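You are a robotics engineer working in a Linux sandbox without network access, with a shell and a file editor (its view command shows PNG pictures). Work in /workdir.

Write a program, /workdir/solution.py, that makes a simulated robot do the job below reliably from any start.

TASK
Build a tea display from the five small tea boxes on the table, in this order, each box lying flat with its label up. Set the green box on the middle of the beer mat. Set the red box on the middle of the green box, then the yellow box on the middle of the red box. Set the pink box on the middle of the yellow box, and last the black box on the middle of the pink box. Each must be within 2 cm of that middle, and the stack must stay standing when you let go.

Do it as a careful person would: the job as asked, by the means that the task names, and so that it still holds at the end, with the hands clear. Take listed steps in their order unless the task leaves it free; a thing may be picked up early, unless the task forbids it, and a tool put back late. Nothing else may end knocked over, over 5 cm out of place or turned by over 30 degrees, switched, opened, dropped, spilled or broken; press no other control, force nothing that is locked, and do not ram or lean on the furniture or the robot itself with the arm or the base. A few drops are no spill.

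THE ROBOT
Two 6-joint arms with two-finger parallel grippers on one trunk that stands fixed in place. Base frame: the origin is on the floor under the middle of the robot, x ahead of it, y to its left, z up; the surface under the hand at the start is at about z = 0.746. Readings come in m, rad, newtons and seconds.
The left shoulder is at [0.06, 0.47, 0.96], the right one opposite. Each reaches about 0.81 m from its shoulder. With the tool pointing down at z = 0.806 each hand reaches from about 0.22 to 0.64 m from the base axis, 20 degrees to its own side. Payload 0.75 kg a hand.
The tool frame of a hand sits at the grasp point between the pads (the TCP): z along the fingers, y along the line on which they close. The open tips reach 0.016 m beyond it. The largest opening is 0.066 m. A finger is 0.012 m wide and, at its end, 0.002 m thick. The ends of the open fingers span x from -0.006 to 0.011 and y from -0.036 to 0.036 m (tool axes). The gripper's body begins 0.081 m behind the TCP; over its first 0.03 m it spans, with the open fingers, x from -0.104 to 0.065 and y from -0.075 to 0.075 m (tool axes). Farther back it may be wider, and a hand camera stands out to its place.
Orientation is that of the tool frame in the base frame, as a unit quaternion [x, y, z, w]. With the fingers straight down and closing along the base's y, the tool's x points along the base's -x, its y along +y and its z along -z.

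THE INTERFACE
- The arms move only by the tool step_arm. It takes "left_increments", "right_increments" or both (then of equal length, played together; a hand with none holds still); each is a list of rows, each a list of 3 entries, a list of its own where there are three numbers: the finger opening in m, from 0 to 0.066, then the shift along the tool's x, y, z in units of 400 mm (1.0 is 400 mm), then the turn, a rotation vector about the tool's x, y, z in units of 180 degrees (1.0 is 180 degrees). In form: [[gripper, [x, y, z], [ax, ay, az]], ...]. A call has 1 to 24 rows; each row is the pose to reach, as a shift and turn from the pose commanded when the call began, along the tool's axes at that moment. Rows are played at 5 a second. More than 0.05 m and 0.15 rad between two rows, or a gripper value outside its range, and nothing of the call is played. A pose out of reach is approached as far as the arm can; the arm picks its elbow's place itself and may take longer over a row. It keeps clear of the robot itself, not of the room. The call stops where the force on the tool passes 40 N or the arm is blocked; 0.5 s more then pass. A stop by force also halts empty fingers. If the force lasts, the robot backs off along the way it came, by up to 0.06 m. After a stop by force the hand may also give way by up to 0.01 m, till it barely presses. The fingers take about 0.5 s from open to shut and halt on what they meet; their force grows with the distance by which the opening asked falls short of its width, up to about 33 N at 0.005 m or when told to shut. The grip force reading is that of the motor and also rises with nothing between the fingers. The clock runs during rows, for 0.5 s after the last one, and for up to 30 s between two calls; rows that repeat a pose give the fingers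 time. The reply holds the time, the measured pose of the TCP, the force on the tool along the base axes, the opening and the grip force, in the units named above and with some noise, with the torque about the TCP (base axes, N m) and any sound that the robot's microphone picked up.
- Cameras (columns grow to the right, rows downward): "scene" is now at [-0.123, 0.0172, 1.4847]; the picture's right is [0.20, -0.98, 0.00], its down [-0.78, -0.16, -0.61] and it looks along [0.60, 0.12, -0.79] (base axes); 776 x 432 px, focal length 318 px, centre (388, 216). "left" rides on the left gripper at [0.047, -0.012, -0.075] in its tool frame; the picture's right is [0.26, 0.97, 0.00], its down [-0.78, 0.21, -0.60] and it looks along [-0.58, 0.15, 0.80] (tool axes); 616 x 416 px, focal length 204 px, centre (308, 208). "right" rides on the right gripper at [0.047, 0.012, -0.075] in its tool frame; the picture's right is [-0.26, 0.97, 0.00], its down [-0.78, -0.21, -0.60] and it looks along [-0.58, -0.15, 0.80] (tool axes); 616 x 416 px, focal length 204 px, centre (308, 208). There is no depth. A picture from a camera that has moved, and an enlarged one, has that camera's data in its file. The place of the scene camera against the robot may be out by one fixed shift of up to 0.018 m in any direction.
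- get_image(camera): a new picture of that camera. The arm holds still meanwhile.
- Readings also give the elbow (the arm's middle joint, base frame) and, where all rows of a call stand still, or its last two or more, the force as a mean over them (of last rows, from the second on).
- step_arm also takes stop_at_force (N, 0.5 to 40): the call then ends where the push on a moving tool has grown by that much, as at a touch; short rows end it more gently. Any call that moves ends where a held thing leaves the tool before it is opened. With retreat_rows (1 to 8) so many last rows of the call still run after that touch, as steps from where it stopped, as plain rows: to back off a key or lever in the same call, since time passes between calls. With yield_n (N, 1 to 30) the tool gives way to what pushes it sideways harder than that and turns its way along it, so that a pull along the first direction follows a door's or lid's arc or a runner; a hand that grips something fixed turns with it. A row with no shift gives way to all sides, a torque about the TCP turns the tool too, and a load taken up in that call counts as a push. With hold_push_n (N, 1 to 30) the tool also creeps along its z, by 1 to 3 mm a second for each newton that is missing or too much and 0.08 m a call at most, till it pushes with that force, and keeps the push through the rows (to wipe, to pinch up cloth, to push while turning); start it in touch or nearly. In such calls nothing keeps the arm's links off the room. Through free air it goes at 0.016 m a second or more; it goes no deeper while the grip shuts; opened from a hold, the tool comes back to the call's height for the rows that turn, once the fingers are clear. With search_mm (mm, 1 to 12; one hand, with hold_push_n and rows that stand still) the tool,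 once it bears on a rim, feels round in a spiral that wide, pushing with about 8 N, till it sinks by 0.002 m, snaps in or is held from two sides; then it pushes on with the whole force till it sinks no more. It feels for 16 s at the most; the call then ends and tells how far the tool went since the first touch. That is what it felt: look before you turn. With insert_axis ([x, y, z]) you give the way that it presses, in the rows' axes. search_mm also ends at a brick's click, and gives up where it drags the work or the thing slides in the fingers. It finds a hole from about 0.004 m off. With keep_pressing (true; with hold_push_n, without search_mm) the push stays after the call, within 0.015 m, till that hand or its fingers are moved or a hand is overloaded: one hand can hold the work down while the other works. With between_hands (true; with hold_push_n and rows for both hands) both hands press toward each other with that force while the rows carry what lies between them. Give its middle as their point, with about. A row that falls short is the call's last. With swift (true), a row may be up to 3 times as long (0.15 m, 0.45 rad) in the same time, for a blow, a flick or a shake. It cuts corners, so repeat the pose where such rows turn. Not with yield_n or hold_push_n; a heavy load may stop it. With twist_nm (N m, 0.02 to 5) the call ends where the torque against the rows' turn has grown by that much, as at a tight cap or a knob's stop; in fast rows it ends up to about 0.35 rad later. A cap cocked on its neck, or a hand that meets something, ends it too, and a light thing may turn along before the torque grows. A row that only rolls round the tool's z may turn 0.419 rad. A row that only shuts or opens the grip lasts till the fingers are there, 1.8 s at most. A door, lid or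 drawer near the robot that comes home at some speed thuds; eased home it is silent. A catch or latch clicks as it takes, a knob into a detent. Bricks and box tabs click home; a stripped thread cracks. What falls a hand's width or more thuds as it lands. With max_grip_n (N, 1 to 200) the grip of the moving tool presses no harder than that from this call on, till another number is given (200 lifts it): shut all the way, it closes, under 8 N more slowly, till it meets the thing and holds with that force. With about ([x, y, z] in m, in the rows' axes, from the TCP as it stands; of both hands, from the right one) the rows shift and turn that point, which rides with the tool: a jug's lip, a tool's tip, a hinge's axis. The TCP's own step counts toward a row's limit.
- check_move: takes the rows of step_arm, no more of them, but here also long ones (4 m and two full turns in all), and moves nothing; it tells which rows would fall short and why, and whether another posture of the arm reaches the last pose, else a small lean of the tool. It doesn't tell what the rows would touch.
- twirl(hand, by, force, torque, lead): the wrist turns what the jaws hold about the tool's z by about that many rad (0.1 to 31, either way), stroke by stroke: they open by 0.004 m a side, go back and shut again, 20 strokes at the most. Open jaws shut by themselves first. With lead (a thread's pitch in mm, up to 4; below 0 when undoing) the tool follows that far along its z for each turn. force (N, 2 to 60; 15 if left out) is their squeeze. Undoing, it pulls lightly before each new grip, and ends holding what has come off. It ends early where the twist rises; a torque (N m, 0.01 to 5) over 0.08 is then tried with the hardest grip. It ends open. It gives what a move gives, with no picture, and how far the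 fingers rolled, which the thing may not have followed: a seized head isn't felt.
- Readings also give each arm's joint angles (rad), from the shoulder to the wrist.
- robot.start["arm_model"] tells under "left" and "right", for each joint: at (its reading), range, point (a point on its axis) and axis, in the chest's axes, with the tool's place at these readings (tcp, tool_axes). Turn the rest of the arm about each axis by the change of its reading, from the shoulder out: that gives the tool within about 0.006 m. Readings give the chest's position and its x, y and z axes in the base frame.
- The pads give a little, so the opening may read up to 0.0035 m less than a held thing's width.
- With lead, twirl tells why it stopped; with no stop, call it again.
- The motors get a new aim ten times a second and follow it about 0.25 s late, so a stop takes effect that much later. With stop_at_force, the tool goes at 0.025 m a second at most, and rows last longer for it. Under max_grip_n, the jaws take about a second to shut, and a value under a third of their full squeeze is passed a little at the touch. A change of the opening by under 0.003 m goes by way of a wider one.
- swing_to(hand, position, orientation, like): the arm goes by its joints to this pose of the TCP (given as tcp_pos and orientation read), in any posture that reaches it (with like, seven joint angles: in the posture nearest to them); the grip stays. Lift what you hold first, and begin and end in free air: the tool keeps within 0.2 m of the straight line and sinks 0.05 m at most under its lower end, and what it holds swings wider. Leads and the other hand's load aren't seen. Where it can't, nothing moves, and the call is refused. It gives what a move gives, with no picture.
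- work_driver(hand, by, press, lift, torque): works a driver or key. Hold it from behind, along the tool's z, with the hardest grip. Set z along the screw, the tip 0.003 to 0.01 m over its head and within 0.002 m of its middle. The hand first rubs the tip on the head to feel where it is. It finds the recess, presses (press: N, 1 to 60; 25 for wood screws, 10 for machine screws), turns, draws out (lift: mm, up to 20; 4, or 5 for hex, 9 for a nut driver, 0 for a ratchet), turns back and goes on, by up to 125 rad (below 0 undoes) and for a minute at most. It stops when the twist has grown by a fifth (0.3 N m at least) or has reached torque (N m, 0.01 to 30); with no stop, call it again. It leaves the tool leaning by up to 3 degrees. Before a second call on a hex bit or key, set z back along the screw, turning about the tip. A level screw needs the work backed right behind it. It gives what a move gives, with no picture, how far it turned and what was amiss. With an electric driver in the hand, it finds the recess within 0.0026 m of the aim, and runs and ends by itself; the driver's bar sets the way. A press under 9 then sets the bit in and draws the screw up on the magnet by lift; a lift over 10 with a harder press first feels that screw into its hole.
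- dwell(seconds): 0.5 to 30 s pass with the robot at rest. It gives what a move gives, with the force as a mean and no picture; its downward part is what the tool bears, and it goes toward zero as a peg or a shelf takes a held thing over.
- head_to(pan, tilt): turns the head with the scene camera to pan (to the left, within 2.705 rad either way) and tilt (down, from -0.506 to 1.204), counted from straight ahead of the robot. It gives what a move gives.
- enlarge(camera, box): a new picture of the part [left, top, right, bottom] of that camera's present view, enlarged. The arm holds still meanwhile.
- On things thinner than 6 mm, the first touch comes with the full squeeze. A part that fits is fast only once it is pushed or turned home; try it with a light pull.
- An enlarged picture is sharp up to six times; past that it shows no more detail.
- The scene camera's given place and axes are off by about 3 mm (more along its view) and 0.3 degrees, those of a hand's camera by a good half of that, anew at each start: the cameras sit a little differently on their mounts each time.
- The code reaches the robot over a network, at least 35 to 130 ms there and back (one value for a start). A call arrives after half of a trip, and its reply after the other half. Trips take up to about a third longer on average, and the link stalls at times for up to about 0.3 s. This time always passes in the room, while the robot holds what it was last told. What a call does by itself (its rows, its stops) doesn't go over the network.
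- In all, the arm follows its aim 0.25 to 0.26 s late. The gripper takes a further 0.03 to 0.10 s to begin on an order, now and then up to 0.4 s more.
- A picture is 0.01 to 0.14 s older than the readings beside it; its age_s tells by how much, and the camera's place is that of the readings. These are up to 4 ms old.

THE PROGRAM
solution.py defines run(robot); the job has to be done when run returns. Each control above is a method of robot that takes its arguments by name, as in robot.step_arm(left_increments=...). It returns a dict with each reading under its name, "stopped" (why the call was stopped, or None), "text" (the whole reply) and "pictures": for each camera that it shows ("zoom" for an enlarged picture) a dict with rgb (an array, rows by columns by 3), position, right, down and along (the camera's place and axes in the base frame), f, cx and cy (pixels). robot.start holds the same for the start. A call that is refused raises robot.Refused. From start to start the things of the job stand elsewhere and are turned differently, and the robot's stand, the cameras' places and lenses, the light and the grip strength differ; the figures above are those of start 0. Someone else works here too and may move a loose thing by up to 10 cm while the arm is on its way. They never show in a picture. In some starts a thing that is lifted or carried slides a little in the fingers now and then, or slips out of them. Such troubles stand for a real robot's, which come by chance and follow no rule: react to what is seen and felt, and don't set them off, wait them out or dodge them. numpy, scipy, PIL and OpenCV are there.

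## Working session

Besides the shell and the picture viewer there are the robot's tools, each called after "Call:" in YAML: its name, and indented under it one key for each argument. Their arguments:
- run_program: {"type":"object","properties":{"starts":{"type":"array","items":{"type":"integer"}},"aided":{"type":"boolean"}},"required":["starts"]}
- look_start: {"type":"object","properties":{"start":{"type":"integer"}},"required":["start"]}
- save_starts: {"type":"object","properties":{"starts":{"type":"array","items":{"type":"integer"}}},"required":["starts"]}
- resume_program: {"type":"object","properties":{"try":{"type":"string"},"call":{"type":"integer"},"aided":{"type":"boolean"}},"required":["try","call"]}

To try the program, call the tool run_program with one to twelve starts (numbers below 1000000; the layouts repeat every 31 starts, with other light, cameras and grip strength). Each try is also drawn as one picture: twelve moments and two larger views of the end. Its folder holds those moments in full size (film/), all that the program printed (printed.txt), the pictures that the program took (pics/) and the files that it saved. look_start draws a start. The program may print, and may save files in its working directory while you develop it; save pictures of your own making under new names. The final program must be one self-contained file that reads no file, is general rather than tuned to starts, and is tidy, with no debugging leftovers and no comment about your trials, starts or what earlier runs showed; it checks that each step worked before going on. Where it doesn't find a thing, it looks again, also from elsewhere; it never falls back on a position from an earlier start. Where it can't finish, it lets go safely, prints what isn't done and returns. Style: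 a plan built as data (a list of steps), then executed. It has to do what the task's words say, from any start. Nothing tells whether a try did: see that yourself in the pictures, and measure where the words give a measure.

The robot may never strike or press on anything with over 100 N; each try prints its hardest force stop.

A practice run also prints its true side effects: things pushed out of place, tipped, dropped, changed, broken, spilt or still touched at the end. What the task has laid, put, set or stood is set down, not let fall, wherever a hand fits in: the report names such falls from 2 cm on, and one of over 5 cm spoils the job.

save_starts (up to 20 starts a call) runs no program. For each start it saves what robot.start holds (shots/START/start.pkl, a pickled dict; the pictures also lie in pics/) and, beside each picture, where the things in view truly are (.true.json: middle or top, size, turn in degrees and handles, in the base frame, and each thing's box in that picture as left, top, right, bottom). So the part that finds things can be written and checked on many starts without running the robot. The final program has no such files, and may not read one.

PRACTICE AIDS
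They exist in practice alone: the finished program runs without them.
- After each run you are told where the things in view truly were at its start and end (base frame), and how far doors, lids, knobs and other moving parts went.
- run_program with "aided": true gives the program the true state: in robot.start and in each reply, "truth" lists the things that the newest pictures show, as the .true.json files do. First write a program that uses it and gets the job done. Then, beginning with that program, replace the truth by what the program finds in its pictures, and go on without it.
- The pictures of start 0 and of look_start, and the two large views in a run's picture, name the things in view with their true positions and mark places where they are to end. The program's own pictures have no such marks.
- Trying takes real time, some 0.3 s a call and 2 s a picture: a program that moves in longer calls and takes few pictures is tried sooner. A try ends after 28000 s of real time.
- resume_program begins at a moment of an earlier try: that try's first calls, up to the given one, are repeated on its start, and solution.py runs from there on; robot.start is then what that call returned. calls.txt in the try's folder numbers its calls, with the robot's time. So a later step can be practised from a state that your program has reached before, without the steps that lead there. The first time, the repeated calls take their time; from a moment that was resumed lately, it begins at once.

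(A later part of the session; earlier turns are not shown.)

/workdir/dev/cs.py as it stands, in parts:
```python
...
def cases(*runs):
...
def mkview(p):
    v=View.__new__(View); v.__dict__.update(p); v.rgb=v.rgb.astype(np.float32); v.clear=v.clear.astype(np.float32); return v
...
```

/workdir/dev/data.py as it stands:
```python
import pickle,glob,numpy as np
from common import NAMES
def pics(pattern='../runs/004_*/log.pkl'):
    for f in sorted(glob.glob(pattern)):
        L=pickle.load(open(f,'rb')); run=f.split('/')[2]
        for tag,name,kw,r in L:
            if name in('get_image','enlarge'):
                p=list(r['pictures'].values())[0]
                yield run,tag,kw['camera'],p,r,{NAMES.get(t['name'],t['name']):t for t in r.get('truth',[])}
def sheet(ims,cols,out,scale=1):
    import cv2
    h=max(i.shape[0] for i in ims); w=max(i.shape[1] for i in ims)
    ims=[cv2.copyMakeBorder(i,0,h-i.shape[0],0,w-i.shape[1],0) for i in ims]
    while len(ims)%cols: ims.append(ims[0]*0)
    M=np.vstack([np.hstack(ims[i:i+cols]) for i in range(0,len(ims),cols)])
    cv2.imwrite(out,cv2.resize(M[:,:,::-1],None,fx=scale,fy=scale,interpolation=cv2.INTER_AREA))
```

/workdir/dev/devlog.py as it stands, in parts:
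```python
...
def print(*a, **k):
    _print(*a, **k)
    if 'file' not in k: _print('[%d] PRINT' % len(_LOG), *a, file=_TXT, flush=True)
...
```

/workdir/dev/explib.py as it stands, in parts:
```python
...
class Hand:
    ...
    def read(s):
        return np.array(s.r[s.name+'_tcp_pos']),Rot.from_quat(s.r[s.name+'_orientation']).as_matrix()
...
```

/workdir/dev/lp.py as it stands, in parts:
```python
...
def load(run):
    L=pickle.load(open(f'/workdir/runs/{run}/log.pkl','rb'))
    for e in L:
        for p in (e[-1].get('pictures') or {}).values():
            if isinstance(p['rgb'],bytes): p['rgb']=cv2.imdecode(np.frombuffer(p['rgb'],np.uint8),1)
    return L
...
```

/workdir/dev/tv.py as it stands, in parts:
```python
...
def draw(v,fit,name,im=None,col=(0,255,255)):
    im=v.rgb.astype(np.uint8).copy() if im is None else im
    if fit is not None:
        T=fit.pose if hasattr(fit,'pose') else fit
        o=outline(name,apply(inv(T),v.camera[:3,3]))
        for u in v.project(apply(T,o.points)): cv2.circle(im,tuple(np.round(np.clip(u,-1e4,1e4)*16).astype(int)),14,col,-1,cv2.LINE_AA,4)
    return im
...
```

```bash
cd /workdir; grep -n "STOP" runs/045_start147/dev.txt; tail -62 runs/045_start147/dev.txt | cut -c1-215
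```

```text
140:[148] STOPPED step_arm stopped in row 5 (right hand): the force on the tool passed its limit at 40 N (the readings are from after the stop); the commanded pose is now the measured one
[93] CARRY pink right lean 38 onto yellow [ 0.608 -0.048  0.856] heights [0.797, 0.872, 0.872, 0.891, 0.891]
[94]   move r t 170.4 [ 0.438 -0.126  0.96 ] err mm [2.7 1.4 1.5] deg [-0.1  0.4  0.1] dz -2.8 elbow 1.82 lag [-1  6 13 -6  4  7] F [-11 -10   0] w 0.066
[95]   move r t 172.5 [ 0.438 -0.126  0.854] err mm [-4.3 -1.8 -2.5] deg [ 0.1 -0.4 -0.3] dz 4.6 elbow 1.92 lag [  0   2  -6 -13  11  10] F [3 2 5] w 0.066
[96]    sight pink share 0.80 vis 1.00 off [-1.3 -0.2  1.2] turn [ 0.2  0.1 -0.1]
[97]   move r t 175.8 [ 0.45  -0.1    0.808] err mm [7.8 3.1 2.4] deg [-0.5  0.7  0. ] dz -6.7 elbow 1.86 lag [-3  6 13 -5  7  0] F [-11  -9   7] w 0.066
[98]    sight pink None
[98] PRINT Trying again, as pink is not where it was.
[99]   move r t 178.3 [ 0.444 -0.102  0.837] err mm [-1.6 -3.5  0.1] deg [ 0.2  0.  -0.2] dz 0.9 elbow 1.84 lag [ -4  46   5 -15   6   6] F [-1  0 -9] w 0.066
[100]   move r t 180.5 [ 0.444 -0.102  0.96 ] err mm [ 1.5 -0.3 -0. ] deg [ 0.2 -0.1 -0.3] dz -0.8 elbow 1.73 lag [ -4  39  22   4  -8 -12] F [ -1   0 -10] w 0.066
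[102] SURVEY missing [] gre (0.6172 -0.0433 0.7630) yaw 126.3 tilt 0.0 | red (0.6159 -0.0429 0.7910) yaw 126.8 tilt 0.0 | yel (0.6158 -0.0429 0.8190) yaw 127.6 tilt 0.0 | pin (0.5023 -0.0258 0.7600) yaw 157.7 tilt 0
[102] CARRY pink right lean 38 onto yellow [ 0.609 -0.048  0.856] heights [0.797, 0.897, 0.897, 0.891, 0.891]
[103]   move r t 188.7 [ 0.488 -0.061  0.96 ] err mm [2.5 2.5 2.2] deg [-0.1  0.5 -0.2] dz -3.2 elbow 1.43 lag [  1   7  16 -10   3   7] F [-14 -12   0] w 0.066
[104]   move r t 190.7 [ 0.488 -0.061  0.854] err mm [-4.2 -0.5 -1.5] deg [-0.1 -0.5 -0.3] dz 3.7 elbow 1.54 lag [ 3  7 -5 -3  9  0] F [5 4 6] w 0.066
[105]    sight pink share 0.99 vis 1.00 off [-0.9  0.5  0.7] turn [ 0.1 -0.2 -0.6]
[106]   move r t 193.8 [ 0.499 -0.034  0.808] err mm [5.5 2.2 1.6] deg [-0.2  0.5  0.3] dz -4.6 elbow 1.45 lag [-3  5 18  1  2 -7] F [-14 -11   6] w 0.066
[107]    sight pink share 0.99 vis 1.00 off [0.4 1.  0.3] turn [ 0.3 -0.2  0.1]
[108]   move r t 195.2 [ 0.499 -0.034  0.798] err mm [-1.  -2.1 -0.5] deg [ 0.1 -0.   0.2] dz 1.0 elbow 1.43 lag [ 0  4 14 -8  8 11] F [-15 -12   6] w 0.066
[109]    sight pink share 0.99 vis 1.00 off [-0.  -0.   0.2] turn [ 0.2 -0.1  0.1]
[110]   move r t 196.4 [ 0.499 -0.034  0.796] err mm [-0.4 -1.9  1.1] deg [ 0.  -0.3 -0.1] dz -0.6 elbow 1.43 lag [ 0  7 -3 -7  8  6] F [3 2 5] w 0.066
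[111]   move r t 197.4 [ 0.499 -0.034  0.796] err mm [ 1.2 -0.5  1.3] deg [ 0.3  0.2 -0.2] dz -1.8 elbow 1.43 lag [-2 52 -4 -8  3  3] F [ 10   8 -10] w 0.066
[112]   move r t 198.7 [ 0.499 -0.034  0.783] err mm [-1.5  0.2 -1.4] deg [ 0.1 -0.1  0.1] dz 2.0 elbow 1.43 lag [  4   5   4 -10   3  10] F [-1 -2  6] w 0.066
[113]   move r t 200.1 [ 0.499 -0.034  0.769] err mm [ 1.2 -0.5 -0.3] deg [-0.1 -0.2  0.2] dz -0.5 elbow 1.43 lag [ 1  4  9  7  3 -6] F [-2 -1  6] w 0.066
[115]   move r t 203.8 [ 0.499 -0.034  0.797] err mm [2.  0.2 1.5] deg [0.2 0.5 0.1] dz -2.4 elbow 1.43 lag [ -1  52   1 -11   0  10] F [ 11   9 -10] w 0.0581
[116]   move r t 208.8 [ 0.646 -0.146  0.891] err mm [-0.4  0.3  0.7] deg [-0.2  0.1 -0. ] dz -0.3 elbow 1.13 lag [-4 54 -3  9 11 -9] F [27 13 -4] w 0.0581
[117]    in hand pink mm [-0.5 -2.8  0.1] deg [-0.4  0.   0.2]
[117]    sight yellow share 1.00 vis 0.87 off [ 0.1 -1.5 -1.8] turn [ 0.  -0.2 -0.2]
[118]   move r t 213.3 [ 0.606 -0.05   0.881] err mm [-0.8  1.  -0.8] deg [-0.2 -0.1 -0.1] dz 1.1 elbow 0.99 lag [-3  8  3  8  6 -9] F [ 1 -1  6] w 0.0581
[119]    in hand pink mm [ 0.   0.  -0.1] deg [ 0.5 -0.1  0.1]
[120]   move r t 216.0 [ 0.606 -0.05   0.864] err mm [-0.2 -1.4  0.7] deg [ 0.   0.1 -0.1] dz -0.5 elbow 1.01 lag [ 0 10 -2  5 10 -9] F [0 0 5] w 0.0581
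[121]   move r t 217.2 [ 0.606 -0.05   0.853] err mm [-2.4 -0.3 -1. ] deg [ 0.2 -0.4  0.2] dz 2.2 elbow 1.03 lag [-3  8 -5 -4  8  2] F [8 5 6] w 0.0581
[123]   move r t 221.5 [ 0.608 -0.05   0.89 ] err mm [4.2 3.2 2.6] deg [-0.5  0.6  0.1] dz -4.7 elbow 0.99 lag [ 1 55 14 -3  2  3] F [-3 -2 -9] w 0.0658
[124]   move r t 223.4 [ 0.604 -0.052  0.96 ] err mm [-0.3 -0.5 -0.1] deg [-0.1 -0.1  0.1] dz 0.3 elbow 0.89 lag [ 1 53 16  6  0  1] F [ -2  -2 -10] w 0.0658
[126] SURVEY missing [] gre (0.6172 -0.0432 0.7630) yaw 126.4 tilt 0.0 | red (0.6160 -0.0430 0.7910) yaw 126.8 tilt 0.0 | yel (0.6157 -0.0427 0.8190) yaw 127.6 tilt 0.0 | pin (0.6149 -0.0430 0.8470) yaw 126.9 tilt 0
[126] CARRY black right lean 37 onto pink [ 0.608 -0.049  0.884] heights [0.797, 0.822, 0.822, 0.919, 0.919]
[127]   move r t 230.6 [ 0.41  -0.182  0.96 ] err mm [ 2.2 -1.7  1.2] deg [-0.1  0.2 -0.2] dz -2.3 elbow 1.94 lag [-5  1 20  2 -4 -4] F [ -9 -12   0] w 0.0658
[128]   move r t 232.6 [ 0.41  -0.182  0.854] err mm [-0.5  3.  -1.4] deg [-0.4  0.  -0.1] dz 1.4 elbow 2.05 lag [ -2   2  -4   8   1 -11] F [1 4 7] w 0.0658
[129]    sight black share 0.92 vis 1.00 off [ 2.1  0.1 -0.1] turn [0.2 0.7 0.1]
[130]   move r t 235.6 [ 0.439 -0.183  0.808] err mm [ 4.7 -4.6  0.6] deg [0.4 0.2 0.1] dz -3.3 elbow 2.01 lag [ 4  2 16 -2  3  7] F [ -9 -10   5] w 0.0658
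[131]    sight black share 0.97 vis 1.00 off [0.2 0.1 0.5] turn [0.2 0.3 0.3]
[132]   move r t 237.1 [ 0.439 -0.183  0.798] err mm [-0.9 -0.4  1.1] deg [0.1 0.3 0.2] dz -0.3 elbow 1.99 lag [ -1   2  10  16   2 -16] F [ -9 -10   7] w 0.0658
[133]    sight black share 0.96 vis 1.00 off [ 0.2 -0.1  0.3] turn [0.5 0.2 0.2]
[134]   move r t 238.7 [ 0.439 -0.183  0.783] err mm [-1.3  2.9  0.3] deg [-0.4 -0.6  0. ] dz 0.6 elbow 1.99 lag [ 0  5 -4  1  4  0] F [3 3 5] w 0.0658
[135]   move r t 240.1 [ 0.439 -0.183  0.769] err mm [-1.1  0.5 -0.2] deg [-0.3 -0.1 -0. ] dz 0.9 elbow 1.99 lag [ 2  4 -3 -6  0  2] F [3 4 5] w 0.0658
[137]   move r t 244.0 [ 0.439 -0.183  0.797] err mm [1.8 0.6 0.2] deg [0.  0.4 0.3] dz -1.2 elbow 1.99 lag [-1 41 -5  9 -3  0] F [ 10  10 -11] w 0.0583
[138]   move r t 249.4 [ 0.645 -0.146  0.919] err mm [-0.2 -0.2  1. ] deg [0.2 0.2 0.1] dz -0.7 elbow 1.08 lag [-2 55 -5 -5 12  6] F [28 14 -1] w 0.0583
[139]    in hand black mm [-0.1  5.2  7.1] deg [-3.   0.1 -0. ]
[139]    sight pink share 1.00 vis 0.86 off [-1.1  0.5 -1.2] turn [ 0.1 -0.5 -1.1]
[140]   move r t 253.8 [ 0.612 -0.045  0.902] err mm [0.5 1.3 0.8] deg [ 0.1 -0.1  0.1] dz -0.9 elbow 0.82 lag [-1  8 11 -4 -3  4] F [-14 -12   0] w 0.0583
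[141]    in hand black mm [ 0.2  7.3 10.9] deg [-13.7  -0.2   0. ]
[142]   move r t 257.0 [ 0.616 -0.042  0.874] err mm [  9.4   0.7 -12. ] deg [-0.4 -1.9 -0.2] dz 7.9 elbow 0.26 lag [  3 -27  54   0 -43   2] F [9 8 9] w 0.0583
[143]   move r t 258.5 [ 0.616 -0.042  0.872] err mm [ 12.2   0.1 -15.2] deg [-0.2 -1.  -0. ] dz 9.9 elbow 0.30 lag [  3 -47  56   5 -43  -4] F [-3 -2 12] w 0.0583
[144]   move r t 260.1 [ 0.616 -0.042  0.872] err mm [ 7.9 -0.7 -9.9] deg [ 0.1 -2.4  0.3] dz 6.5 elbow 0.27 lag [  4 -42  24   0 -12   3] F [-5 -3 18] w 0.0583
[145]   move r t 261.5 [ 0.616 -0.042  0.872] err mm [ 9.9 -1.3 -9.4] deg [-0.1 -1.8 -0.3] dz 5.3 elbow 0.25 lag [  1 -55  32  -2 -38  -4] F [-6 -6 16] w 0.0583
[146]   move r t 262.9 [ 0.616 -0.042  0.872] err mm [ 13.6  -1.1 -10.4] deg [ 0.3 -1.  -0.2] dz 4.9 elbow 0.32 lag [ -2 -98  97  -8 -77  -6] F [16 12 23] w 0.0583
[147]   move r t 264.4 [ 0.616 -0.042  0.872] err mm [ 15.2  -1.  -10.5] deg [ 0.1 -0.4 -0.2] dz 4.4 elbow 0.30 lag [ -3 -69  16 -11 -33  -8] F [-11  -9  22] w 0.0583
[148] STOPPED step_arm stopped in row 5 (right hand): the force on the tool passed its limit at 40 N (the readings are from after the stop); the commanded pose is now the measured one
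[149]   move r t 267.7 [ 0.616 -0.042  0.863] err mm [  6.3  -1.5 -18. ] deg [ 0.2 -2.1 -0.5] dz 14.6 elbow 0.30 lag [  0 -93 100  -8 -59 -10] F [-12 -10  12] w 0.0583
[150]   move r t 269.3 [ 0.616 -0.042  0.863] err mm [  7.   -1.5 -17.4] deg [-0.1 -1.7 -0.2] dz 13.8 elbow 0.20 lag [ -2 -21 -94  -6  31 -16] F [-8 -6 18] w 0.0583
[152]   move r t 273.2 [ 0.607 -0.052  0.911] err mm [10.2  2.1  4.6] deg [-0.6  0.4  0.2] dz -8.2 elbow 0.33 lag [ -2 -29 128   2 -68   4] F [ 5  4 -5] w 0.066
[153]   move r t 275.0 [ 0.562 -0.088  0.961] err mm [3.9 0.9 7.6] deg [-0.3  0.8 -0.1] dz -8.5 elbow 0.89 lag [-3 27  2  9 -2 -8] F [26 20  4] w 0.066
[155] SURVEY missing [] gre (0.6176 -0.0430 0.7630) yaw 126.3 tilt 0.0 | red (0.6159 -0.0442 0.7910) yaw 126.6 tilt 0.0 | yel (0.6149 -0.0456 0.8190) yaw 127.5 tilt 0.0 | pin (0.6149 -0.0430 0.8470) yaw 126.9 tilt 0
[155] PRINT The display stands.
```

```bash
cd /workdir/dev; cat held.py; cat p2_vision.py
```

```text
import re,glob,sys,numpy as np
rows=[]
for f in sorted(sum((glob.glob('/workdir/runs/%s*/dev.txt'%a) for a in sys.argv[1:]),[])):
    n=0; lean='?'
    for l in open(f):
        if 'CARRY' in l: n=0; m=re.search(r'lean (\d+)',l); lean=m and m[1]
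        m=re.search(r'in hand (\w+) mm \[(.*?)\] deg \[(.*?)\]',l)
        if m:
            a=np.array(m[2].split(),float); b=np.array(m[3].split(),float)
            rows.append((f.split('/')[3],l.split()[0],m[1],n,lean,a,b)); n+=1
print(len(rows))
for k in (0,1):
    A=np.array([np.r_[r[5],r[6]] for r in rows if r[3]==k]); print(k,len(A),'mean',A.mean(0).round(1),'sd',A.std(0).round(1))
for r in rows:
    if (r[3]==0 and (np.linalg.norm(r[5])>8 or abs(r[6]).max()>8)) or (r[3]>0 and (np.linalg.norm(r[5])>2.5 or abs(r[6]).max()>4)): print(*r)
# ---------------------------------------------------------------- pictures

# Hue (middle and half width, degrees), saturation and brightness ranges.
SHADES = {
    "green": ((130, 42), (0.17, 2), (0.08, 2)),
    "red": ((0, 17), (0.38, 2), (0.12, 2)),
    "yellow": ((60, 17), (0.28, 2), (0.2, 2)),
    "pink": ((-42, 42), (0.09, 0.55), (0.3, 2)),
    "black": ((0, 360), (-1, 0.3), (-1, 0.55)),
    "pale": ((0, 360), (-1, 0.22), (0.45, 2)),
}
# The same, where the shine of a window has washed the colour out.
SHINY_SHADES = {
    "green": ((140, 52), (0.07, 2), (0.45, 2)),
    "red": ((-10, 23), (0.1, 2), (0.45, 2)),
    "yellow": ((66, 18), (0.14, 2), (0.45, 2)),
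    "pink": ((-50, 50), (0.03, 0.55), (0.45, 2)),
    "black": ((0, 360), (-1, 0.2), (-1, 0.72)),
    "pale": SHADES["pale"],
}


def shade(rgb, name, shades=SHADES):
    """How well each colour of a picture fits a named one, from 0 to 1."""
    hsv = cv2.cvtColor((rgb + 4) / np.float32(259), cv2.COLOR_RGB2HSV)
    hue, sat, val = np.moveaxis(hsv, -1, 0)
    (middle, width), sats, vals = shades[name]
    fit = ramp(abs(wrap(hue - middle, 360)), width + 3, width - 3)
    for value, (low, high) in ((sat, sats), (val, vals)):
        fit = fit * ramp(value, low - 0.04, low + 0.04) * ramp(value, high + 0.04, high - 0.04)
    return fit.astype(np.float32)


class View:
    """A picture, freed of its camera's tint, with its pose and a mask of what is hidden in it."""

    def __init__(self, picture, camera=None, tint=1):
        rgb = np.asarray(picture["rgb"], np.float32)
        self.rgb = np.where(rgb > 252, rgb, np.minimum(rgb / np.float32(tint), 255))
        self.focal = picture["f"]
        self.centre = np.array([picture["cx"], picture["cy"]]) - 0.5
        self.camera = camera_pose(picture) if camera is None else camera
        self.clear = np.ones(self.rgb.shape[:2], np.float32)

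    def project(self, points):
        local = (np.asarray(points) - self.camera[:3, 3]) @ self.camera[:3, :3]
        return self.centre + self.focal * local[..., :2] / np.maximum(local[..., 2:], 0.004)

    def colours(self, pixels):
        return cv2.remap(self.rgb, pixels.astype(np.float32), None, cv2.INTER_LINEAR,
                         borderMode=cv2.BORDER_REPLICATE)

    def shows(self, pixels):
        return cv2.remap(self.clear, pixels.astype(np.float32), None, cv2.INTER_LINEAR)

    def hide(self, points, margin):
        """Masks the convex body with these corners, and a margin in pixels."""
        hull = cv2.convexHull(np.clip(self.project(points), -2e4, 2e4).round().astype(np.int32))
        cv2.fillConvexPoly(self.clear, hull, 0)
        cv2.polylines(self.clear, [hull], True, 0, max(1, int(2 * margin)))

    def pixels_per_m(self, point):
        return self.focal / max((point - self.camera[:3, 3]) @ self.camera[:3, 2], 0.02)


def tint_of(greys):
    """A camera's colour cast, by those of these colours that are nearly grey."""
    greys = greys[(np.ptp(greys, axis=1) < 0.28 * greys.max(axis=1)) & (greys[:, 1] > 25)]
    return greys.mean(axis=0) / greys.mean() if len(greys) else np.ones(3)


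def camera_pose(picture):
    axes = np.stack([picture["right"], picture["down"], picture["along"]], axis=1)
    return pose(Rotation.from_matrix(axes).as_matrix(), picture["position"])


# Sample points on a thing's edges, the piece of edge that each stands for, steps
# that lead out of the coloured side, and the colour of that side.
Outline = namedtuple("Outline", "points along outward colour")


def line_samples(start, end, outward, colour, count):
    share = np.linspace(0.1, 0.9, count)[:, None]
    start, end = np.asarray(start, float), np.asarray(end, float)
    return Outline(start + share * (end - start), np.tile((end - start) / count, (count, 1)),
                   np.tile(outward, (count, 1)), np.full(count, colour))


def joined(outlines):
    return Outline(*map(np.concatenate, zip(*outlines)))


def rectangle(half, height, colour, sense, spacing):
    """The edges of a level rectangle, coloured inside (sense 1) or outside (-1)."""
    axes, parts = np.eye(3), []
    for (i, k), side in itertools.product(((0, 1), (1, 0)), (-1, 1)):
        middle, reach = UP * height + side * axes[i] * half[i], axes[k] * half[k]
        parts.append(line_samples(middle - reach, middle + reach, sense * side * axes[i], colour,
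                                  int(2 * half[k] / spacing)))
    return joined(parts)


def outline(name, eye):
    """The edges of a thing that show from eye, both in the thing's own frame."""
    if name == "mat":
        angles = np.linspace(0, 2 * np.pi, 48, endpoint=False)
        spokes = np.stack([np.cos(angles), np.sin(angles), 0 * angles], axis=1)
        pieces = np.cross(UP, spokes) * DISC_RADIUS * angles[1]
        disc = Outline(UP * MAT_HALF[2] + DISC_RADIUS * spokes, pieces, spokes, np.full(48, "green"))
        return joined([disc, rectangle(MAT_HALF, MAT_HALF[2], "pale", 1, 0.008)])
    half, axes, parts = BOX_HALF, np.eye(3), []
    for i, j, k in ((0, 1, 2), (1, 2, 0), (2, 0, 1)):
        for a, b in itertools.product((-1, 1), repeat=2):
            if (a * eye[i] > half[i]) != (b * eye[j] > half[j]):
                outward = a * axes[i] + b * axes[j]
                middle, reach = outward * half, axes[k] * half[k]
                parts.append(line_samples(middle - reach, middle + reach, outward, name, int(400 * half[k])))
    if eye[2] - half[2] > 0.15 * norm(eye):
        parts.append(rectangle(LABEL_HALF, half[2], name, -1, 0.004))
    return joined(parts)


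# One finger in the tool frame, with y counted outward from its pad: the three
# edges that the hand camera sees at its tip, and the corners of its body.
FINGER_EDGES = [
    ((0.0084, 0.0036, 0.0159), (0.0146, 0.0170, -0.015), (1, 1, 0)),
    ((0.0089, 0.0, 0.0159), (-0.0009, 0.0, 0.0159), (0, 0, 1)),
    ((-0.0009, 0.0, 0.0159), (-0.0121, 0.0031, -0.015), (-1, 0, 0)),
]
FINGER_BODY = np.array([(-0.001, 0, 0.016), (0.009, 0, 0.016), (0.0084, 0.0036, 0.016),
                        (-0.027, 0.005, -0.058), (0.029, 0.002, -0.055), (0.0225, 0.035, -0.055)])
FINGER_TINT = np.array([1.03, 1.005, 0.965])  # grey, lit from below by the wood


def finger_points(points, opening, side):
    return (np.asarray(points) + (0, opening / 2, 0)) * (1, side, 1)


def finger_outline(opening):
    return joined([line_samples(finger_points(start, opening, side), finger_points(end, opening, side),
                                np.multiply(outward, (1, side, 1)), "black", 10)
                   for side in (-1, 1) for start, end, outward in FINGER_EDGES])


def hide_fingers(view, tool, opening, margin):
    for side in (-1, 1):
        view.hide(apply(tool, finger_points(FINGER_BODY, opening, side)), margin)


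def edge_offsets(view, pixels, normals, colours, reach):
    """Along each normal, how far off the given colour ends, and whether it does."""
    steps = np.arange(-reach - 2, reach + 2.01, 0.5)
    line = pixels[:, None] + steps[:, None] * normals[:, None]
    across = (normals[:, ::-1] * (1, -1))[:, None]
    profile = sum(view.colours(line + k * across) for k in (-1, 0, 1)) / 3
    inside = np.zeros(profile.shape[:2])
    for colour in set(colours):
        part = profile[colours == colour]
        inside[colours == colour] = np.maximum(shade(part, colour), 0.5 * shade(part, colour, SHINY_SHADES))
    level = np.sqrt(profile + 4)
    contrast = norm(level[:, 6:-2] - level[:, 2:-6], axis=2)
    before, after, steps = inside[:, :-8], inside[:, 8:], steps[4:-4]
    merit = contrast * before * (1.1 - after) * (1 - 0.4 * (steps / reach) ** 2)
    rows, best = np.arange(len(pixels)), merit.argmax(axis=1)
    near = np.clip(best[:, None] + np.arange(-2, 3), 1, len(steps) - 2)
    peak = near[rows, contrast[rows[:, None], near].argmax(axis=1)]
    a, b, c = (contrast[rows, peak + k] for k in (-1, 0, 1))
    fraction = np.clip(0.5 * (a - c) / np.minimum(a - 2 * b + c, -1e-6), -1, 1)
    return steps[peak] + 0.5 * fraction, merit[rows, best] > 0.25


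# length: the pixels of the outline that lie on edges of the picture; share: their
# part of the visible outline; visible: the part of the outline that is not hidden.
Fit = namedtuple("Fit", "pose length share visible")


def fit_outline(view, model, guess, slack, reach=0.005):
    """Moves a thing's pose till its outline lies on the picture's edges.

    model(eye) gives the outline; slack is how far the guess may be out, in
    shift along and turn about its own axes.
    """
    change, frame, stiffness = np.zeros(6), guess, 1 / np.square(slack)
    for span in np.geomspace(max(reach * view.pixels_per_m(guess[:3, 3]), 3), 2, 7):
        shape = model(apply(inv(frame), view.camera[:3, 3]))
        pixels = view.project(apply(frame, shape.points))
        pieces = view.project(apply(frame, shape.points + shape.along / 20)) - pixels
        outward = view.project(apply(frame, shape.points + 1e-4 * shape.outward)) - pixels
        lengths = norm(pieces, axis=1) + 1e-9
        normals = pieces[:, ::-1] * (1, -1) / lengths[:, None]
        normals[(normals * outward).sum(axis=1) < 0] *= -1
        visible = view.shows(pixels[None])[0] > 0.99
        offsets, found = edge_offsets(view, pixels, normals, shape.colour, np.ceil(span))
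        targets = pixels + offsets[:, None] * normals
        found &= visible & (view.shows(targets[None])[0] > 0.99)
        for _ in range(3):
            points = apply(frame, shape.points)
            pixels = view.project(points)
            misses = ((targets - pixels) * normals).sum(axis=1)
            by_shift = np.stack([((view.project(points + 1e-5 * axis) - pixels) * normals).sum(axis=1) / 1e-5
                                 for axis in frame[:3, :3].T], axis=1)
            slope = np.hstack([by_shift, np.cross(shape.points, by_shift)])
            weight = found / (1 + (misses / (0.35 * span)) ** 2) ** 2 / span ** 2
            change += np.linalg.solve(slope.T * weight @ slope + np.diag(stiffness),
                                      slope.T * weight @ misses - stiffness * change)
            frame = guess @ pose(turn(change[3:]), change[:3])
    close = found & (abs(misses) < max(1.2, 0.0005 * view.pixels_per_m(frame[:3, 3])))
    return Fit(frame, 20 * lengths[close].sum(), lengths[close].sum() / (lengths[visible].sum() + 1e-9), visible.mean())


def pattern_masks(name, yaw, cell):
    """Where a thing's top shows which colour, as weights seen from above."""
    side = np.arange(-int(0.066 / cell), int(0.066 / cell) + 1) * cell
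    x, y, _ = np.moveaxis(np.stack(np.broadcast_arrays(side[:, None], side, 0.0), axis=-1) @ rot_z(yaw), -1, 0)
    if name == "mat":
        radius = np.hypot(x, y)
        border = (np.maximum(abs(x), abs(y)) < MAT_HALF[0] - cell / 2) & (radius > DISC_RADIUS + cell)
        return [("green", radius < DISC_RADIUS - cell), ("pale", border)]
    flanks = [(abs(x) < BOX_HALF[0]) & (abs(y - at) < 0.011) for at in (-0.023, 0.023)]
    return [(name, flanks[0]), (name, flanks[1]), ("pale", (abs(x) < LABEL_HALF[0]) & (abs(y) < LABEL_HALF[1]))]


def search_around(view, name, site, radius, yaws, cell=0.002):
    """The likeliest poses of a thing, among those shifted and turned in the plane of site."""
    side = np.arange(-radius - 0.05, radius + 0.05, cell)
    grid = np.stack(np.broadcast_arrays(side[:, None], side, half_size(name)[2]), axis=-1)
    pixels = view.project(apply(site, grid))
    rgb, shown = view.colours(pixels), view.shows(pixels)
    own = "green" if name == "mat" else name
    fits = {own: shade(rgb, own)}
    fits["pale"] = shade(rgb, "pale") * (1 - fits[own])
    if name == "pink":  # so light a colour may be overexposed
        fits[own] = np.maximum(fits[own], ramp(rgb[..., ::2].min(axis=-1), 235, 250) * ramp(rgb[..., 1], 275, 245))
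    if name != "mat":
        fits["pale"] = cv2.morphologyEx(fits["pale"], cv2.MORPH_CLOSE, np.ones((3, 3)))
    scores = np.ones((len(yaws),) + shown.shape, np.float32)
    for score, yaw in zip(scores, yaws):
        for colour, mask in pattern_masks(name, yaw, cell):
            weights = (mask / mask.sum()).astype(np.float32)
            score *= cv2.filter2D(fits[colour] * shown + 0.6 * (1 - shown), -1, weights, borderType=cv2.BORDER_CONSTANT)
    best, found = scores.max(axis=0) * shown, []
    while len(found) < 3 and best.max() > 0.12:
        i, j = np.unravel_index(best.argmax(), best.shape)
        found.append(site @ pose(rot_z(yaws[scores[:, i, j].argmax()]), (*grid[i, j, :2], 0)))
        best[norm(grid[..., :2] - grid[i, j, :2], axis=-1) < 0.03] = 0
    return found


def best_fit(fits, enough):
    """The first of these fits whose share is enough, else the best; None if none is good."""
    best = None
    for fit in filter(is_good, fits):
        if best is None or fit.share > best.share:
            best = fit
        if best.share > enough:
            break
    return best


def is_good(fit):
    return fit is not None and fit.share > 0.6 and fit.visible > 0.35


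def refit(view, name, guess, slack, reach=0.005):
    """Fits a thing's outline; a second round mends a guess that was far out."""
    fit = fit_outline(view, lambda eye: outline(name, eye), guess, slack, reach)
    if fit.share > 0.92:
        return fit
    again = fit_outline(view, lambda eye: outline(name, eye), pose(guess[:3, :3], fit.pose[:3, 3]), slack, reach)
    return max(fit, again, key=lambda fit: fit.share)


def find_around(view, name, site, radius, yaws, slack):
    """A good fit of a thing with its print up, in or near the plane of site; or None."""
    fits = (refit(view, name, guess, slack) for guess in search_around(view, name, site, radius, yaws))
    return next(filter(is_good, fits), None)
```

```bash
cd /workdir/dev; cat p1_base.py; ls; ls ../runs | cut -c1-3 | uniq -c | tr '\n' ' '; du -sh ../runs
```

```text
"""Builds a display of five tea boxes, stacked on a beer mat.

The head camera finds the things.  Each grasp and each setting down is then
steered by the hand's own camera, because the arm's readings are too coarse
for a 60 mm box in a 66 mm opening.  Lengths are in m, angles in rad, and a
pose is a 4 x 4 matrix in the base frame unless its name says otherwise.
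"""
import itertools
from collections import namedtuple
from contextlib import suppress

import cv2
import numpy as np
from numpy.linalg import inv, norm
from scipy import ndimage
from scipy.spatial.transform import Rotation

# ---------------------------------------------------------------- the job

Step = namedtuple("Step", "box onto")
PLAN = [
    Step("green", "mat"),
    Step("red", "green"),
    Step("yellow", "red"),
    Step("pink", "yellow"),
    Step("black", "pink"),
]
BOXES = [step.box for step in PLAN]
TOLERANCE = 0.02

TABLE_Z = 0.746
BOX_HALF = np.array([0.030, 0.035, 0.014])  # the label runs along x
MAT_HALF = np.array([0.0475, 0.0475, 0.0015])
LABEL_HALF = np.array([0.0256, 0.0099])
DISC_RADIUS = 0.0361
UP = np.array([0.0, 0.0, 1.0])
DEG = np.pi / 180


class Trouble(Exception):
    """An attempt failed; the robot looks again and makes a new one."""


class TooFar(Trouble):
    """Seen from near by, a pose has turned out to be beyond the arm."""


# ---------------------------------------------------------------- geometry

def pose(axes=np.eye(3), place=(0, 0, 0)):
    matrix = np.eye(4)
    matrix[:3, :3], matrix[:3, 3] = axes, place
    return matrix


def turn(vector):
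    return Rotation.from_rotvec(vector).as_matrix()


def turn_of(axes):
    return Rotation.from_matrix(axes[:3, :3]).as_rotvec()


def rot_z(angle):
    c, s = np.cos(angle), np.sin(angle)
    return np.array([[c, -s, 0], [s, c, 0], [0, 0, 1]])


def rot_y(angle):
    c, s = np.cos(angle), np.sin(angle)
    return np.array([[c, 0, s], [0, 1, 0], [-s, 0, c]])


def apply(frame, points):
    return np.asarray(points) @ frame[:3, :3].T + frame[:3, 3]


def shifted(frame, shift):
    return pose(frame[:3, :3], frame[:3, 3] + shift)


def between(a, b, share):
    axes = turn(share * turn_of(b[:3, :3] @ a[:3, :3].T)) @ a[:3, :3]
    return pose(axes, a[:3, 3] + share * (b[:3, 3] - a[:3, 3]))


def wrap(angle, period=2 * np.pi):
    return (angle + period / 2) % period - period / 2


def bearing(vector):
    return np.arctan2(vector[1], vector[0])


def ahead(heading):
    return np.array([np.cos(heading), np.sin(heading), 0])


def yaw_of(frame):
    return bearing(frame[:3, 0])


def is_level(frame):
    return frame[2, 2] > 0.97


def apart(a, b):
    """The distance between two poses, seen from above."""
    return norm(a[:2, 3] - b[:2, 3])


def half_size(name):
    return MAT_HALF if name == "mat" else BOX_HALF


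def corners(half):
    return np.array(list(itertools.product((-1, 1), repeat=3))) * half


def first(items):
    return items[0]


def ramp(value, zero, one):
    return np.clip((value - zero) / (one - zero), 0, 1)


a.png
b.png
build.py
casts.npy
col.py
common.py
cs.py
d11.py
d14.py
data.py
devdrop.py
devfar.py
devlog.py
dims.py
dist.py
ed.py
ev.py
exp1.py
exp2.py
exp3.py
exp4.py
exp5.py
exp6.py
exp7.py
exp8.py
explib.py
far.py
far1.txt
far2.txt
farcases.pkl
farmap.py
fing.py
fing2.py
fing3.py
heads.py
held.py
ih.py
j1.py
j2.py
jd.pkl
jo.py
jo2.py
kf.py
kin.py
lagstat.py
lean.py
lk.py
lp.py
m1.png
m2.png
montage.py
off.pkl
old
ov.png
ov.py
p1_base.py
p2_vision.py
p2b_top.py
p3_arm.py
p4_table.py
p5_plan.py
p6_job.py
ph.py
rd.py
reach.py
replay.py
rp.py
rp1.py
s1.txt
s2.txt
s3.txt
s4.txt
s5.txt
s6.txt
s7.txt
simfar.py
simplan.py
slides.py
sm.sh
sq.py
st.py
t4.py
th.py
th.txt
top.py
tops.pkl
tt.py
tv.py
vis0.py
wb.py
wb2.py
wb3.py
worlds.pkl
      1 003      10 004       1 005       1 006       3 007       6 008       1 009       1 010       1 011      12 012       1 016      12 017      12 018       7 019       1 020      12 021       1 022       5 023       4 024       1 025       1 026       1 027       1 028       1 029       1 030       1 031      12 032      12 033       8 034       1 035       1 036       6 037      12 038      12 039       4 040       1 041       1 042       1 043      12 044       1 045 4.5G	../runs
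```

```bash
cd /workdir/dev; cat ih.py; echo; cat common.py | head -50; python3 held.py 01 02 03 04 | cut -c1-150
```

```text
from cs import *
import sys,time
exec(open('p2b_top.py').read());exec(open('p3_arm.py').read()); src=open('p6_job.py').read(); exec(src[:src.index('def set_down')])
class A: holds=True
ims=[]; S=[]
for c in cases(*sys.argv[1:]):
    if c['kind']=='held':
        v=mkview(c['view']); n=c['name']; A.tool=c['tool']; t0=time.time()
        h=in_hand(A,v,n,c['held']); dt=time.time()-t0; T=c['tool']@h; v=mkview(c['view'])
        f=fit_outline(v,lambda e:outline(n,e),T,HELD_SLACK,.002); S.append((f.share,f.length,dt))
        if f.share<.7 or norm((h-c['fit'])[:3,3])>.0015:
            print(c['run'],c['k'],n,'%.2f %d'%(f.share,f.length),(h-c['held'])[:3,3]*1e3,turn_of(h@inv(c['held']))/DEG,'vs old',(h-c['fit'])[:3,3]*1e3)
            im=draw(v,c['tool']@c['held'],n,col=(255,0,255)); im=draw(v,T,n,im); cv2.putText(im,'%s %d %.2f'%(c['run'][9:],c['k'],f.share),(170,60),0,.7,(255,255,0),2); ims.append(im[40:300,150:470])
print(np.percentile(S,[0,5,20,50,100],axis=0))
if ims: sheet(ims[:20],4,'a.png',1.2)

import pickle, json, numpy as np
NAMES={'mint packet':'green','rooibos packet':'red','linden packet':'yellow','jasmine packet':'pink','black tea packet':'black','beer mat':'mat'}
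def start(i): return pickle.load(open(f'/workdir/shots/{i}/start.pkl','rb'))
def truth(i):
    th={}
    for c in ['scene','left','right']:
        for t in json.load(open(f'/workdir/shots/{i}/pics/000_{c}.true.json'))['things']: th[NAMES.get(t['name'],t['name'])]=t
    return th
860
0 459 mean [ 0.1 -0.4 -0.1  0.4  0.  -0. ] sd [0.3 1.3 2.7 2.1 0.2 0.2]
1 401 mean [ 0.   0.  -0.2  0.1  0.   0. ] sd [0.1 0.5 1.1 1.3 0.1 0.1]
012_start12 [60] red 1 30 [ 0.   0.  -3.1] [ 2.3 -0.1 -0.2]
012_start13 [56] green 0 45 [ -0.1   1.6 -12.5] [-14.8  -0.1  -0. ]
012_start13 [98] red 1 38 [-0.1 -0.3 -3.8] [ 3.1 -0.1  0. ]
021_start22 [142] black 1 38 [ 0.  -0.  -5.2] [ 2.9 -0.2  0. ]
021_start23 [132] black 0 45 [-0.2  0.6  4.1] [-8.5 -0.1  0.1]
021_start23 [134] black 1 45 [ 0.5  1.3 -0.9] [ 5.  -0.2  0.1]
021_start28 [115] black 1 30 [-0.  -0.2 -2.7] [ 1.7 -0.1  0.1]
021_start29 [117] pink 1 38 [ 0.1  0.1 -6.4] [ 3.4 -0.   0. ]
021_start30 [142] black 0 38 [0.1 1.3 7.2] [14.7 -0.1  0.1]
032_start32 [63] red 1 15 [ 0.1  0.2 -3.5] [ 2.8 -0.  -0.2]
032_start39 [21] green 1 0 [-0.3 -0.5 -3.6] [ 3.9 -0.1  0. ]
032_start4 [52] red 1 0 [ 0.  -0.2 -7.8] [ 4.5  0.  -0.2]
034_start0 [187] black 0 38 [-0.2 -0.2  6.3] [14.4 -0.   0.1]
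034_start0 [190] black 1 38 [ 0.4 -1.  -3.9] [-14.    0.1   0. ]
034_start3 [36] green 0 30 [  0.3   0.5 -20.9] [-0.7  0.1  0.3]
034_start5 [193] pink 1 45 [-0.  -0.3 -3.2] [ 2.5 -0.   0.1]
034_start6 [95] yellow 1 45 [-0.  -0.1 -4. ] [ 3.9 -0.1  0.2]
034_start6 [154] pink 0 38 [  0.1  -0.5 -14.1] [ 0.1 -0.  -0.2]
034_start8 [19] green 0 0 [ -0.1  -2.3 -16.3] [-0.3 -0.1  0.2]
034_start8 [21] green 1 0 [-0.2  0.2 -3.5] [ 3.1 -0.   0. ]
036_start1 [44] yellow 0 45 [-0.2 -5.1 -9.2] [14.6  0.1  0.1]
038_start114 [73] red 1 22 [-0.2 -0.3 -2.8] [-2.6  0.  -0.1]
038_start114 [148] black 1 23 [ 0.   0.1 -4.2] [4.9 0.  0. ]
038_start115 [64] red 1 38 [ 0.1 -0.  -2.5] [ 2.3 -0.2  0. ]
038_start118 [42] green 1 30 [ 0.  -0.9 -2.7] [2.8 0.1 0.3]
038_start119 [135] black 1 23 [ 0.   0.3 -2.7] [-2. -0. -0.]
039_start124 [154] black 0 37 [ 0.  -0.2  5.6] [ 9.7  0.2 -0.1]
039_start125 [110] pink 1 0 [ 0.  -0.2 -3.8] [ 2.4  0.2 -0.3]
039_start126 [175] black 1 37 [ 0.  -1.3  3.9] [ 8.1  0.1 -0.1]
039_start130 [171] black 1 37 [ 0.1 -0.2 -2.9] [ 2.3 -0.1  0.2]
043_start28 [67] red 0 30 [ 0.2  0.7 -9.9] [3.6 0.  0.1]
045_start147 [83] yellow 0 38 [-0.4 -0.3 -8.5] [ 5.2 -0.   0.3]
045_start147 [139] black 0 37 [-0.1  5.2  7.1] [-3.   0.1 -0. ]
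045_start147 [141] black 1 37 [ 0.2  7.3 10.9] [-13.7  -0.2   0. ]
```

```bash
cd /workdir/dev; cat cs.py; cat > ih2.py <<'E'
from cs import *
import sys
exec(open('p2b_top.py').read());exec(open('p3_arm.py').read()); src=open('p6_job.py').read(); exec(src[:src.index('def set_down')])
want=[('045_start147',139),('045_start147',141),('039_start124',154),('039_start126',175),('034_start0',187),('034_start0',190),('038_start114',148),('045_start147',83)]
ims=[]
for r in sorted(set(w[0] for w in want)):
  for c in cases(r):
    if c['kind']=='held' and any(r==a and c['k']==b for a,b in want):
        v=mkview(c['view']); n=c['name']
        im=draw(v,c['tool']@c['held'],n,col=(255,0,255)); im=draw(v,c['tool']@c['fit'],n,im)
        cv2.putText(im,'%s %d'%(r,c['k']),(130,30),0,.7,(255,255,0),2); ims.append(im[0:330,120:500])
sheet(ims,4,'a.png',1.0)
E
python3 ih2.py
```

```text
from tv import *
import pickle
from lp import load
HAND_SLACK = [0.015, 0.015, 0.015, 0.06, 0.06, 0.15]
def cases(*runs):
    import os
    for r in runs:
        if os.path.exists(f'/workdir/runs/{r}/cases.pkl'): C=pickle.load(open(f'/workdir/runs/{r}/cases.pkl','rb'))
        else:
            L=load(r); C=pickle.load(open(f'/workdir/runs/{r}/marks.pkl','rb'))
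            for c in C:
                p=list(L[c['k']-1][2]['pictures'].values())[0]; v=View(p,c['camera'])
                c['view']=dict(rgb=p['rgb'],focal=v.focal,centre=v.centre,camera=v.camera,clear=np.unpackbits(c['clear'])[:v.clear.size].reshape(v.clear.shape))
        for c in C: c['run']=r; yield c
def mkview(p):
    v=View.__new__(View); v.__dict__.update(p); v.rgb=v.rgb.astype(np.float32); v.clear=v.clear.astype(np.float32); return v
def states(r): return pickle.load(open(f'/workdir/runs/{r}/states.pkl','rb'))
```

View /workdir/dev/a.png

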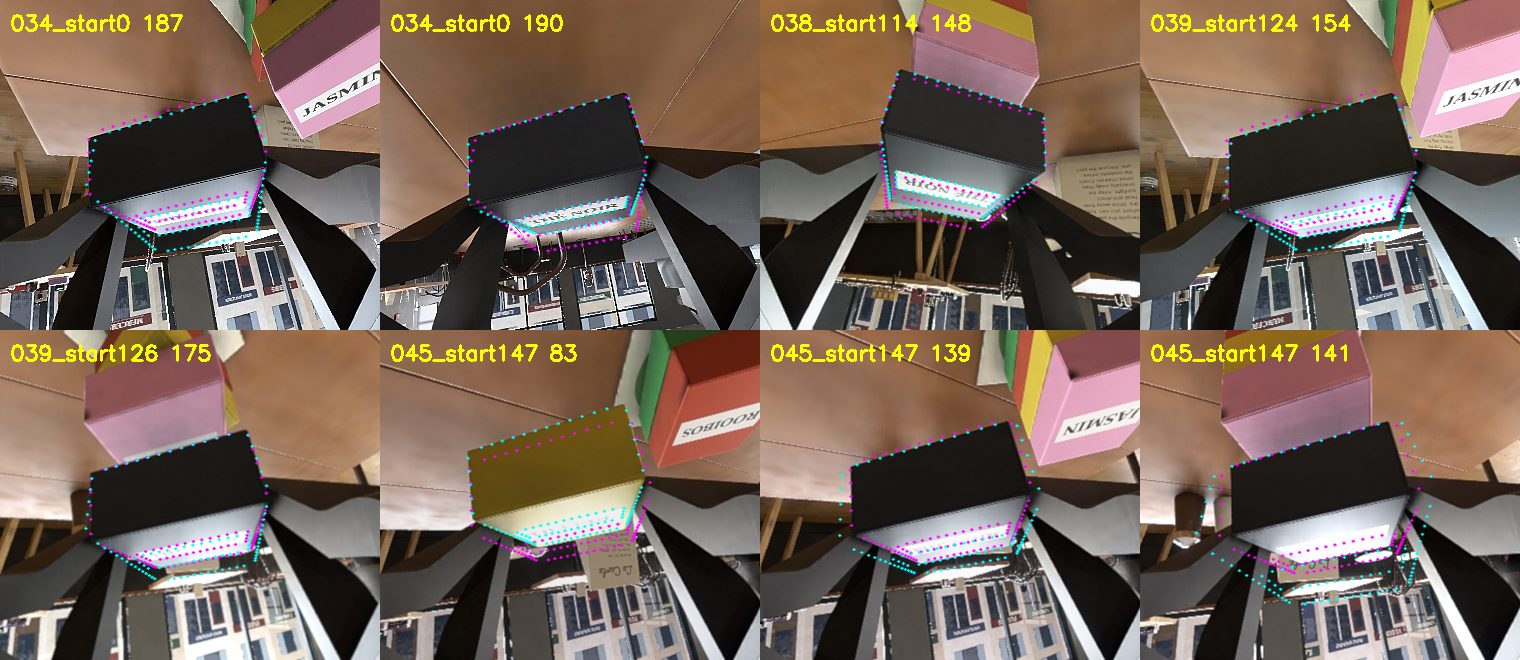

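```bash
cd /workdir/dev; cat tv.py lp.py ed.py; cat > mkheld.py <<'E'
from cs import *
import glob,os
out=[]
for d in sorted(glob.glob('/workdir/runs/0[1-9]*')):
    r=os.path.basename(d)
    if not (os.path.exists(d+'/cases.pkl') or (os.path.exists(d+'/marks.pkl') and os.path.exists(d+'/log.pkl'))): continue
    try:
        for c in cases(r):
            if c['kind']=='held' and 'fit' in c:
                v=c['view']; rgb=v['rgb']
                c['view']=dict(v,rgb=np.asarray(rgb).astype(np.uint8),clear=np.asarray(v['clear'])>.5); c.pop('clear',None); out.append(c)
    except Exception as e: print(r,repr(e)[:80])
print(len(out)); pickle.dump(out,open('/tmp/held.pkl','wb'))
E
time python3 mkheld.py; nproc; free -g | head -2
```

```text
from data import *
import time
exec(open('p1_base.py').read()); exec(open('p2_vision.py').read())
from fing2 import MOUNT
np.set_printoptions(suppress=True,precision=2,linewidth=200)
def draw(v,fit,name,im=None,col=(0,255,255)):
    im=v.rgb.astype(np.uint8).copy() if im is None else im
    if fit is not None:
        T=fit.pose if hasattr(fit,'pose') else fit
        o=outline(name,apply(inv(T),v.camera[:3,3]))
        for u in v.project(apply(T,o.points)): cv2.circle(im,tuple(np.round(np.clip(u,-1e4,1e4)*16).astype(int)),14,col,-1,cv2.LINE_AA,4)
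    return im
def tpose(t): return pose(rot_z(t['yaw']*DEG),t['centre'])
if __name__=='__main__':
  ims=[]
  for run,tag,cam,c,r,T in pics():
    if tag not in('things','table'): continue
    v=View(c); im=None; t0=time.time(); E=[]
    for n in BOXES+['mat']:
        f=find_level(v,n,np.array([.55,0,TABLE_Z+half_size(n)[2]]),.45,np.arange(0,90 if n=='mat' else 180,15)*DEG,[.02,.02,1e-4,1e-3,1e-3,.3])
        if f is None: print('MISS',run,tag,n); continue
        im=draw(v,f,n,im); E.append([*(f.pose[:2,3]-T[n]['centre'][:2])*1e3,wrap(yaw_of(f.pose)/DEG-T[n]['yaw'],90 if n=='mat' else 180),f.share])
    E=np.array(E); print(run,tag,round(time.time()-t0,2),'mean',E.mean(0),'std',E.std(0),'share',E[:,3])
    if tag=='things': ims.append(im)
  sheet(ims[:6],2,'a.png')
import pickle,sys,cv2,numpy as np
from data import sheet
def load(run):
    L=pickle.load(open(f'/workdir/runs/{run}/log.pkl','rb'))
    for e in L:
        for p in (e[-1].get('pictures') or {}).values():
            if isinstance(p['rgb'],bytes): p['rgb']=cv2.imdecode(np.frombuffer(p['rgb'],np.uint8),1)
    return L
if __name__=='__main__':
    L=load(sys.argv[1]); ims=[]
    for k in map(int,sys.argv[2:]):
        im=list(L[k-1][2]['pictures'].values())[0]['rgb'].copy(); cv2.putText(im,str(k),(5,20),0,.7,(255,255,0),2); ims.append(im)
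    sheet(ims,3,'a.png',.85)
def sub(f,a,b):
    s=open(f).read(); assert s.count(a)==1,(f,a,s.count(a)); open(f,'w').write(s.replace(a,b))
def cut(f,a,b,new):
    "replaces from the start of a up to (not including) b"
    s=open(f).read(); assert s.count(a)==1,(f,a,s.count(a)); i=s.index(a); j=len(s) if b is None else s.index(b,i); open(f,'w').write(s[:i]+new+s[j:])
838
2
               total        used        free      shared  buff/cache   available
Mem:               3           0           1           0           1           3
real	0m43.325s
user	0m35.541s
sys	0m6.679s
```

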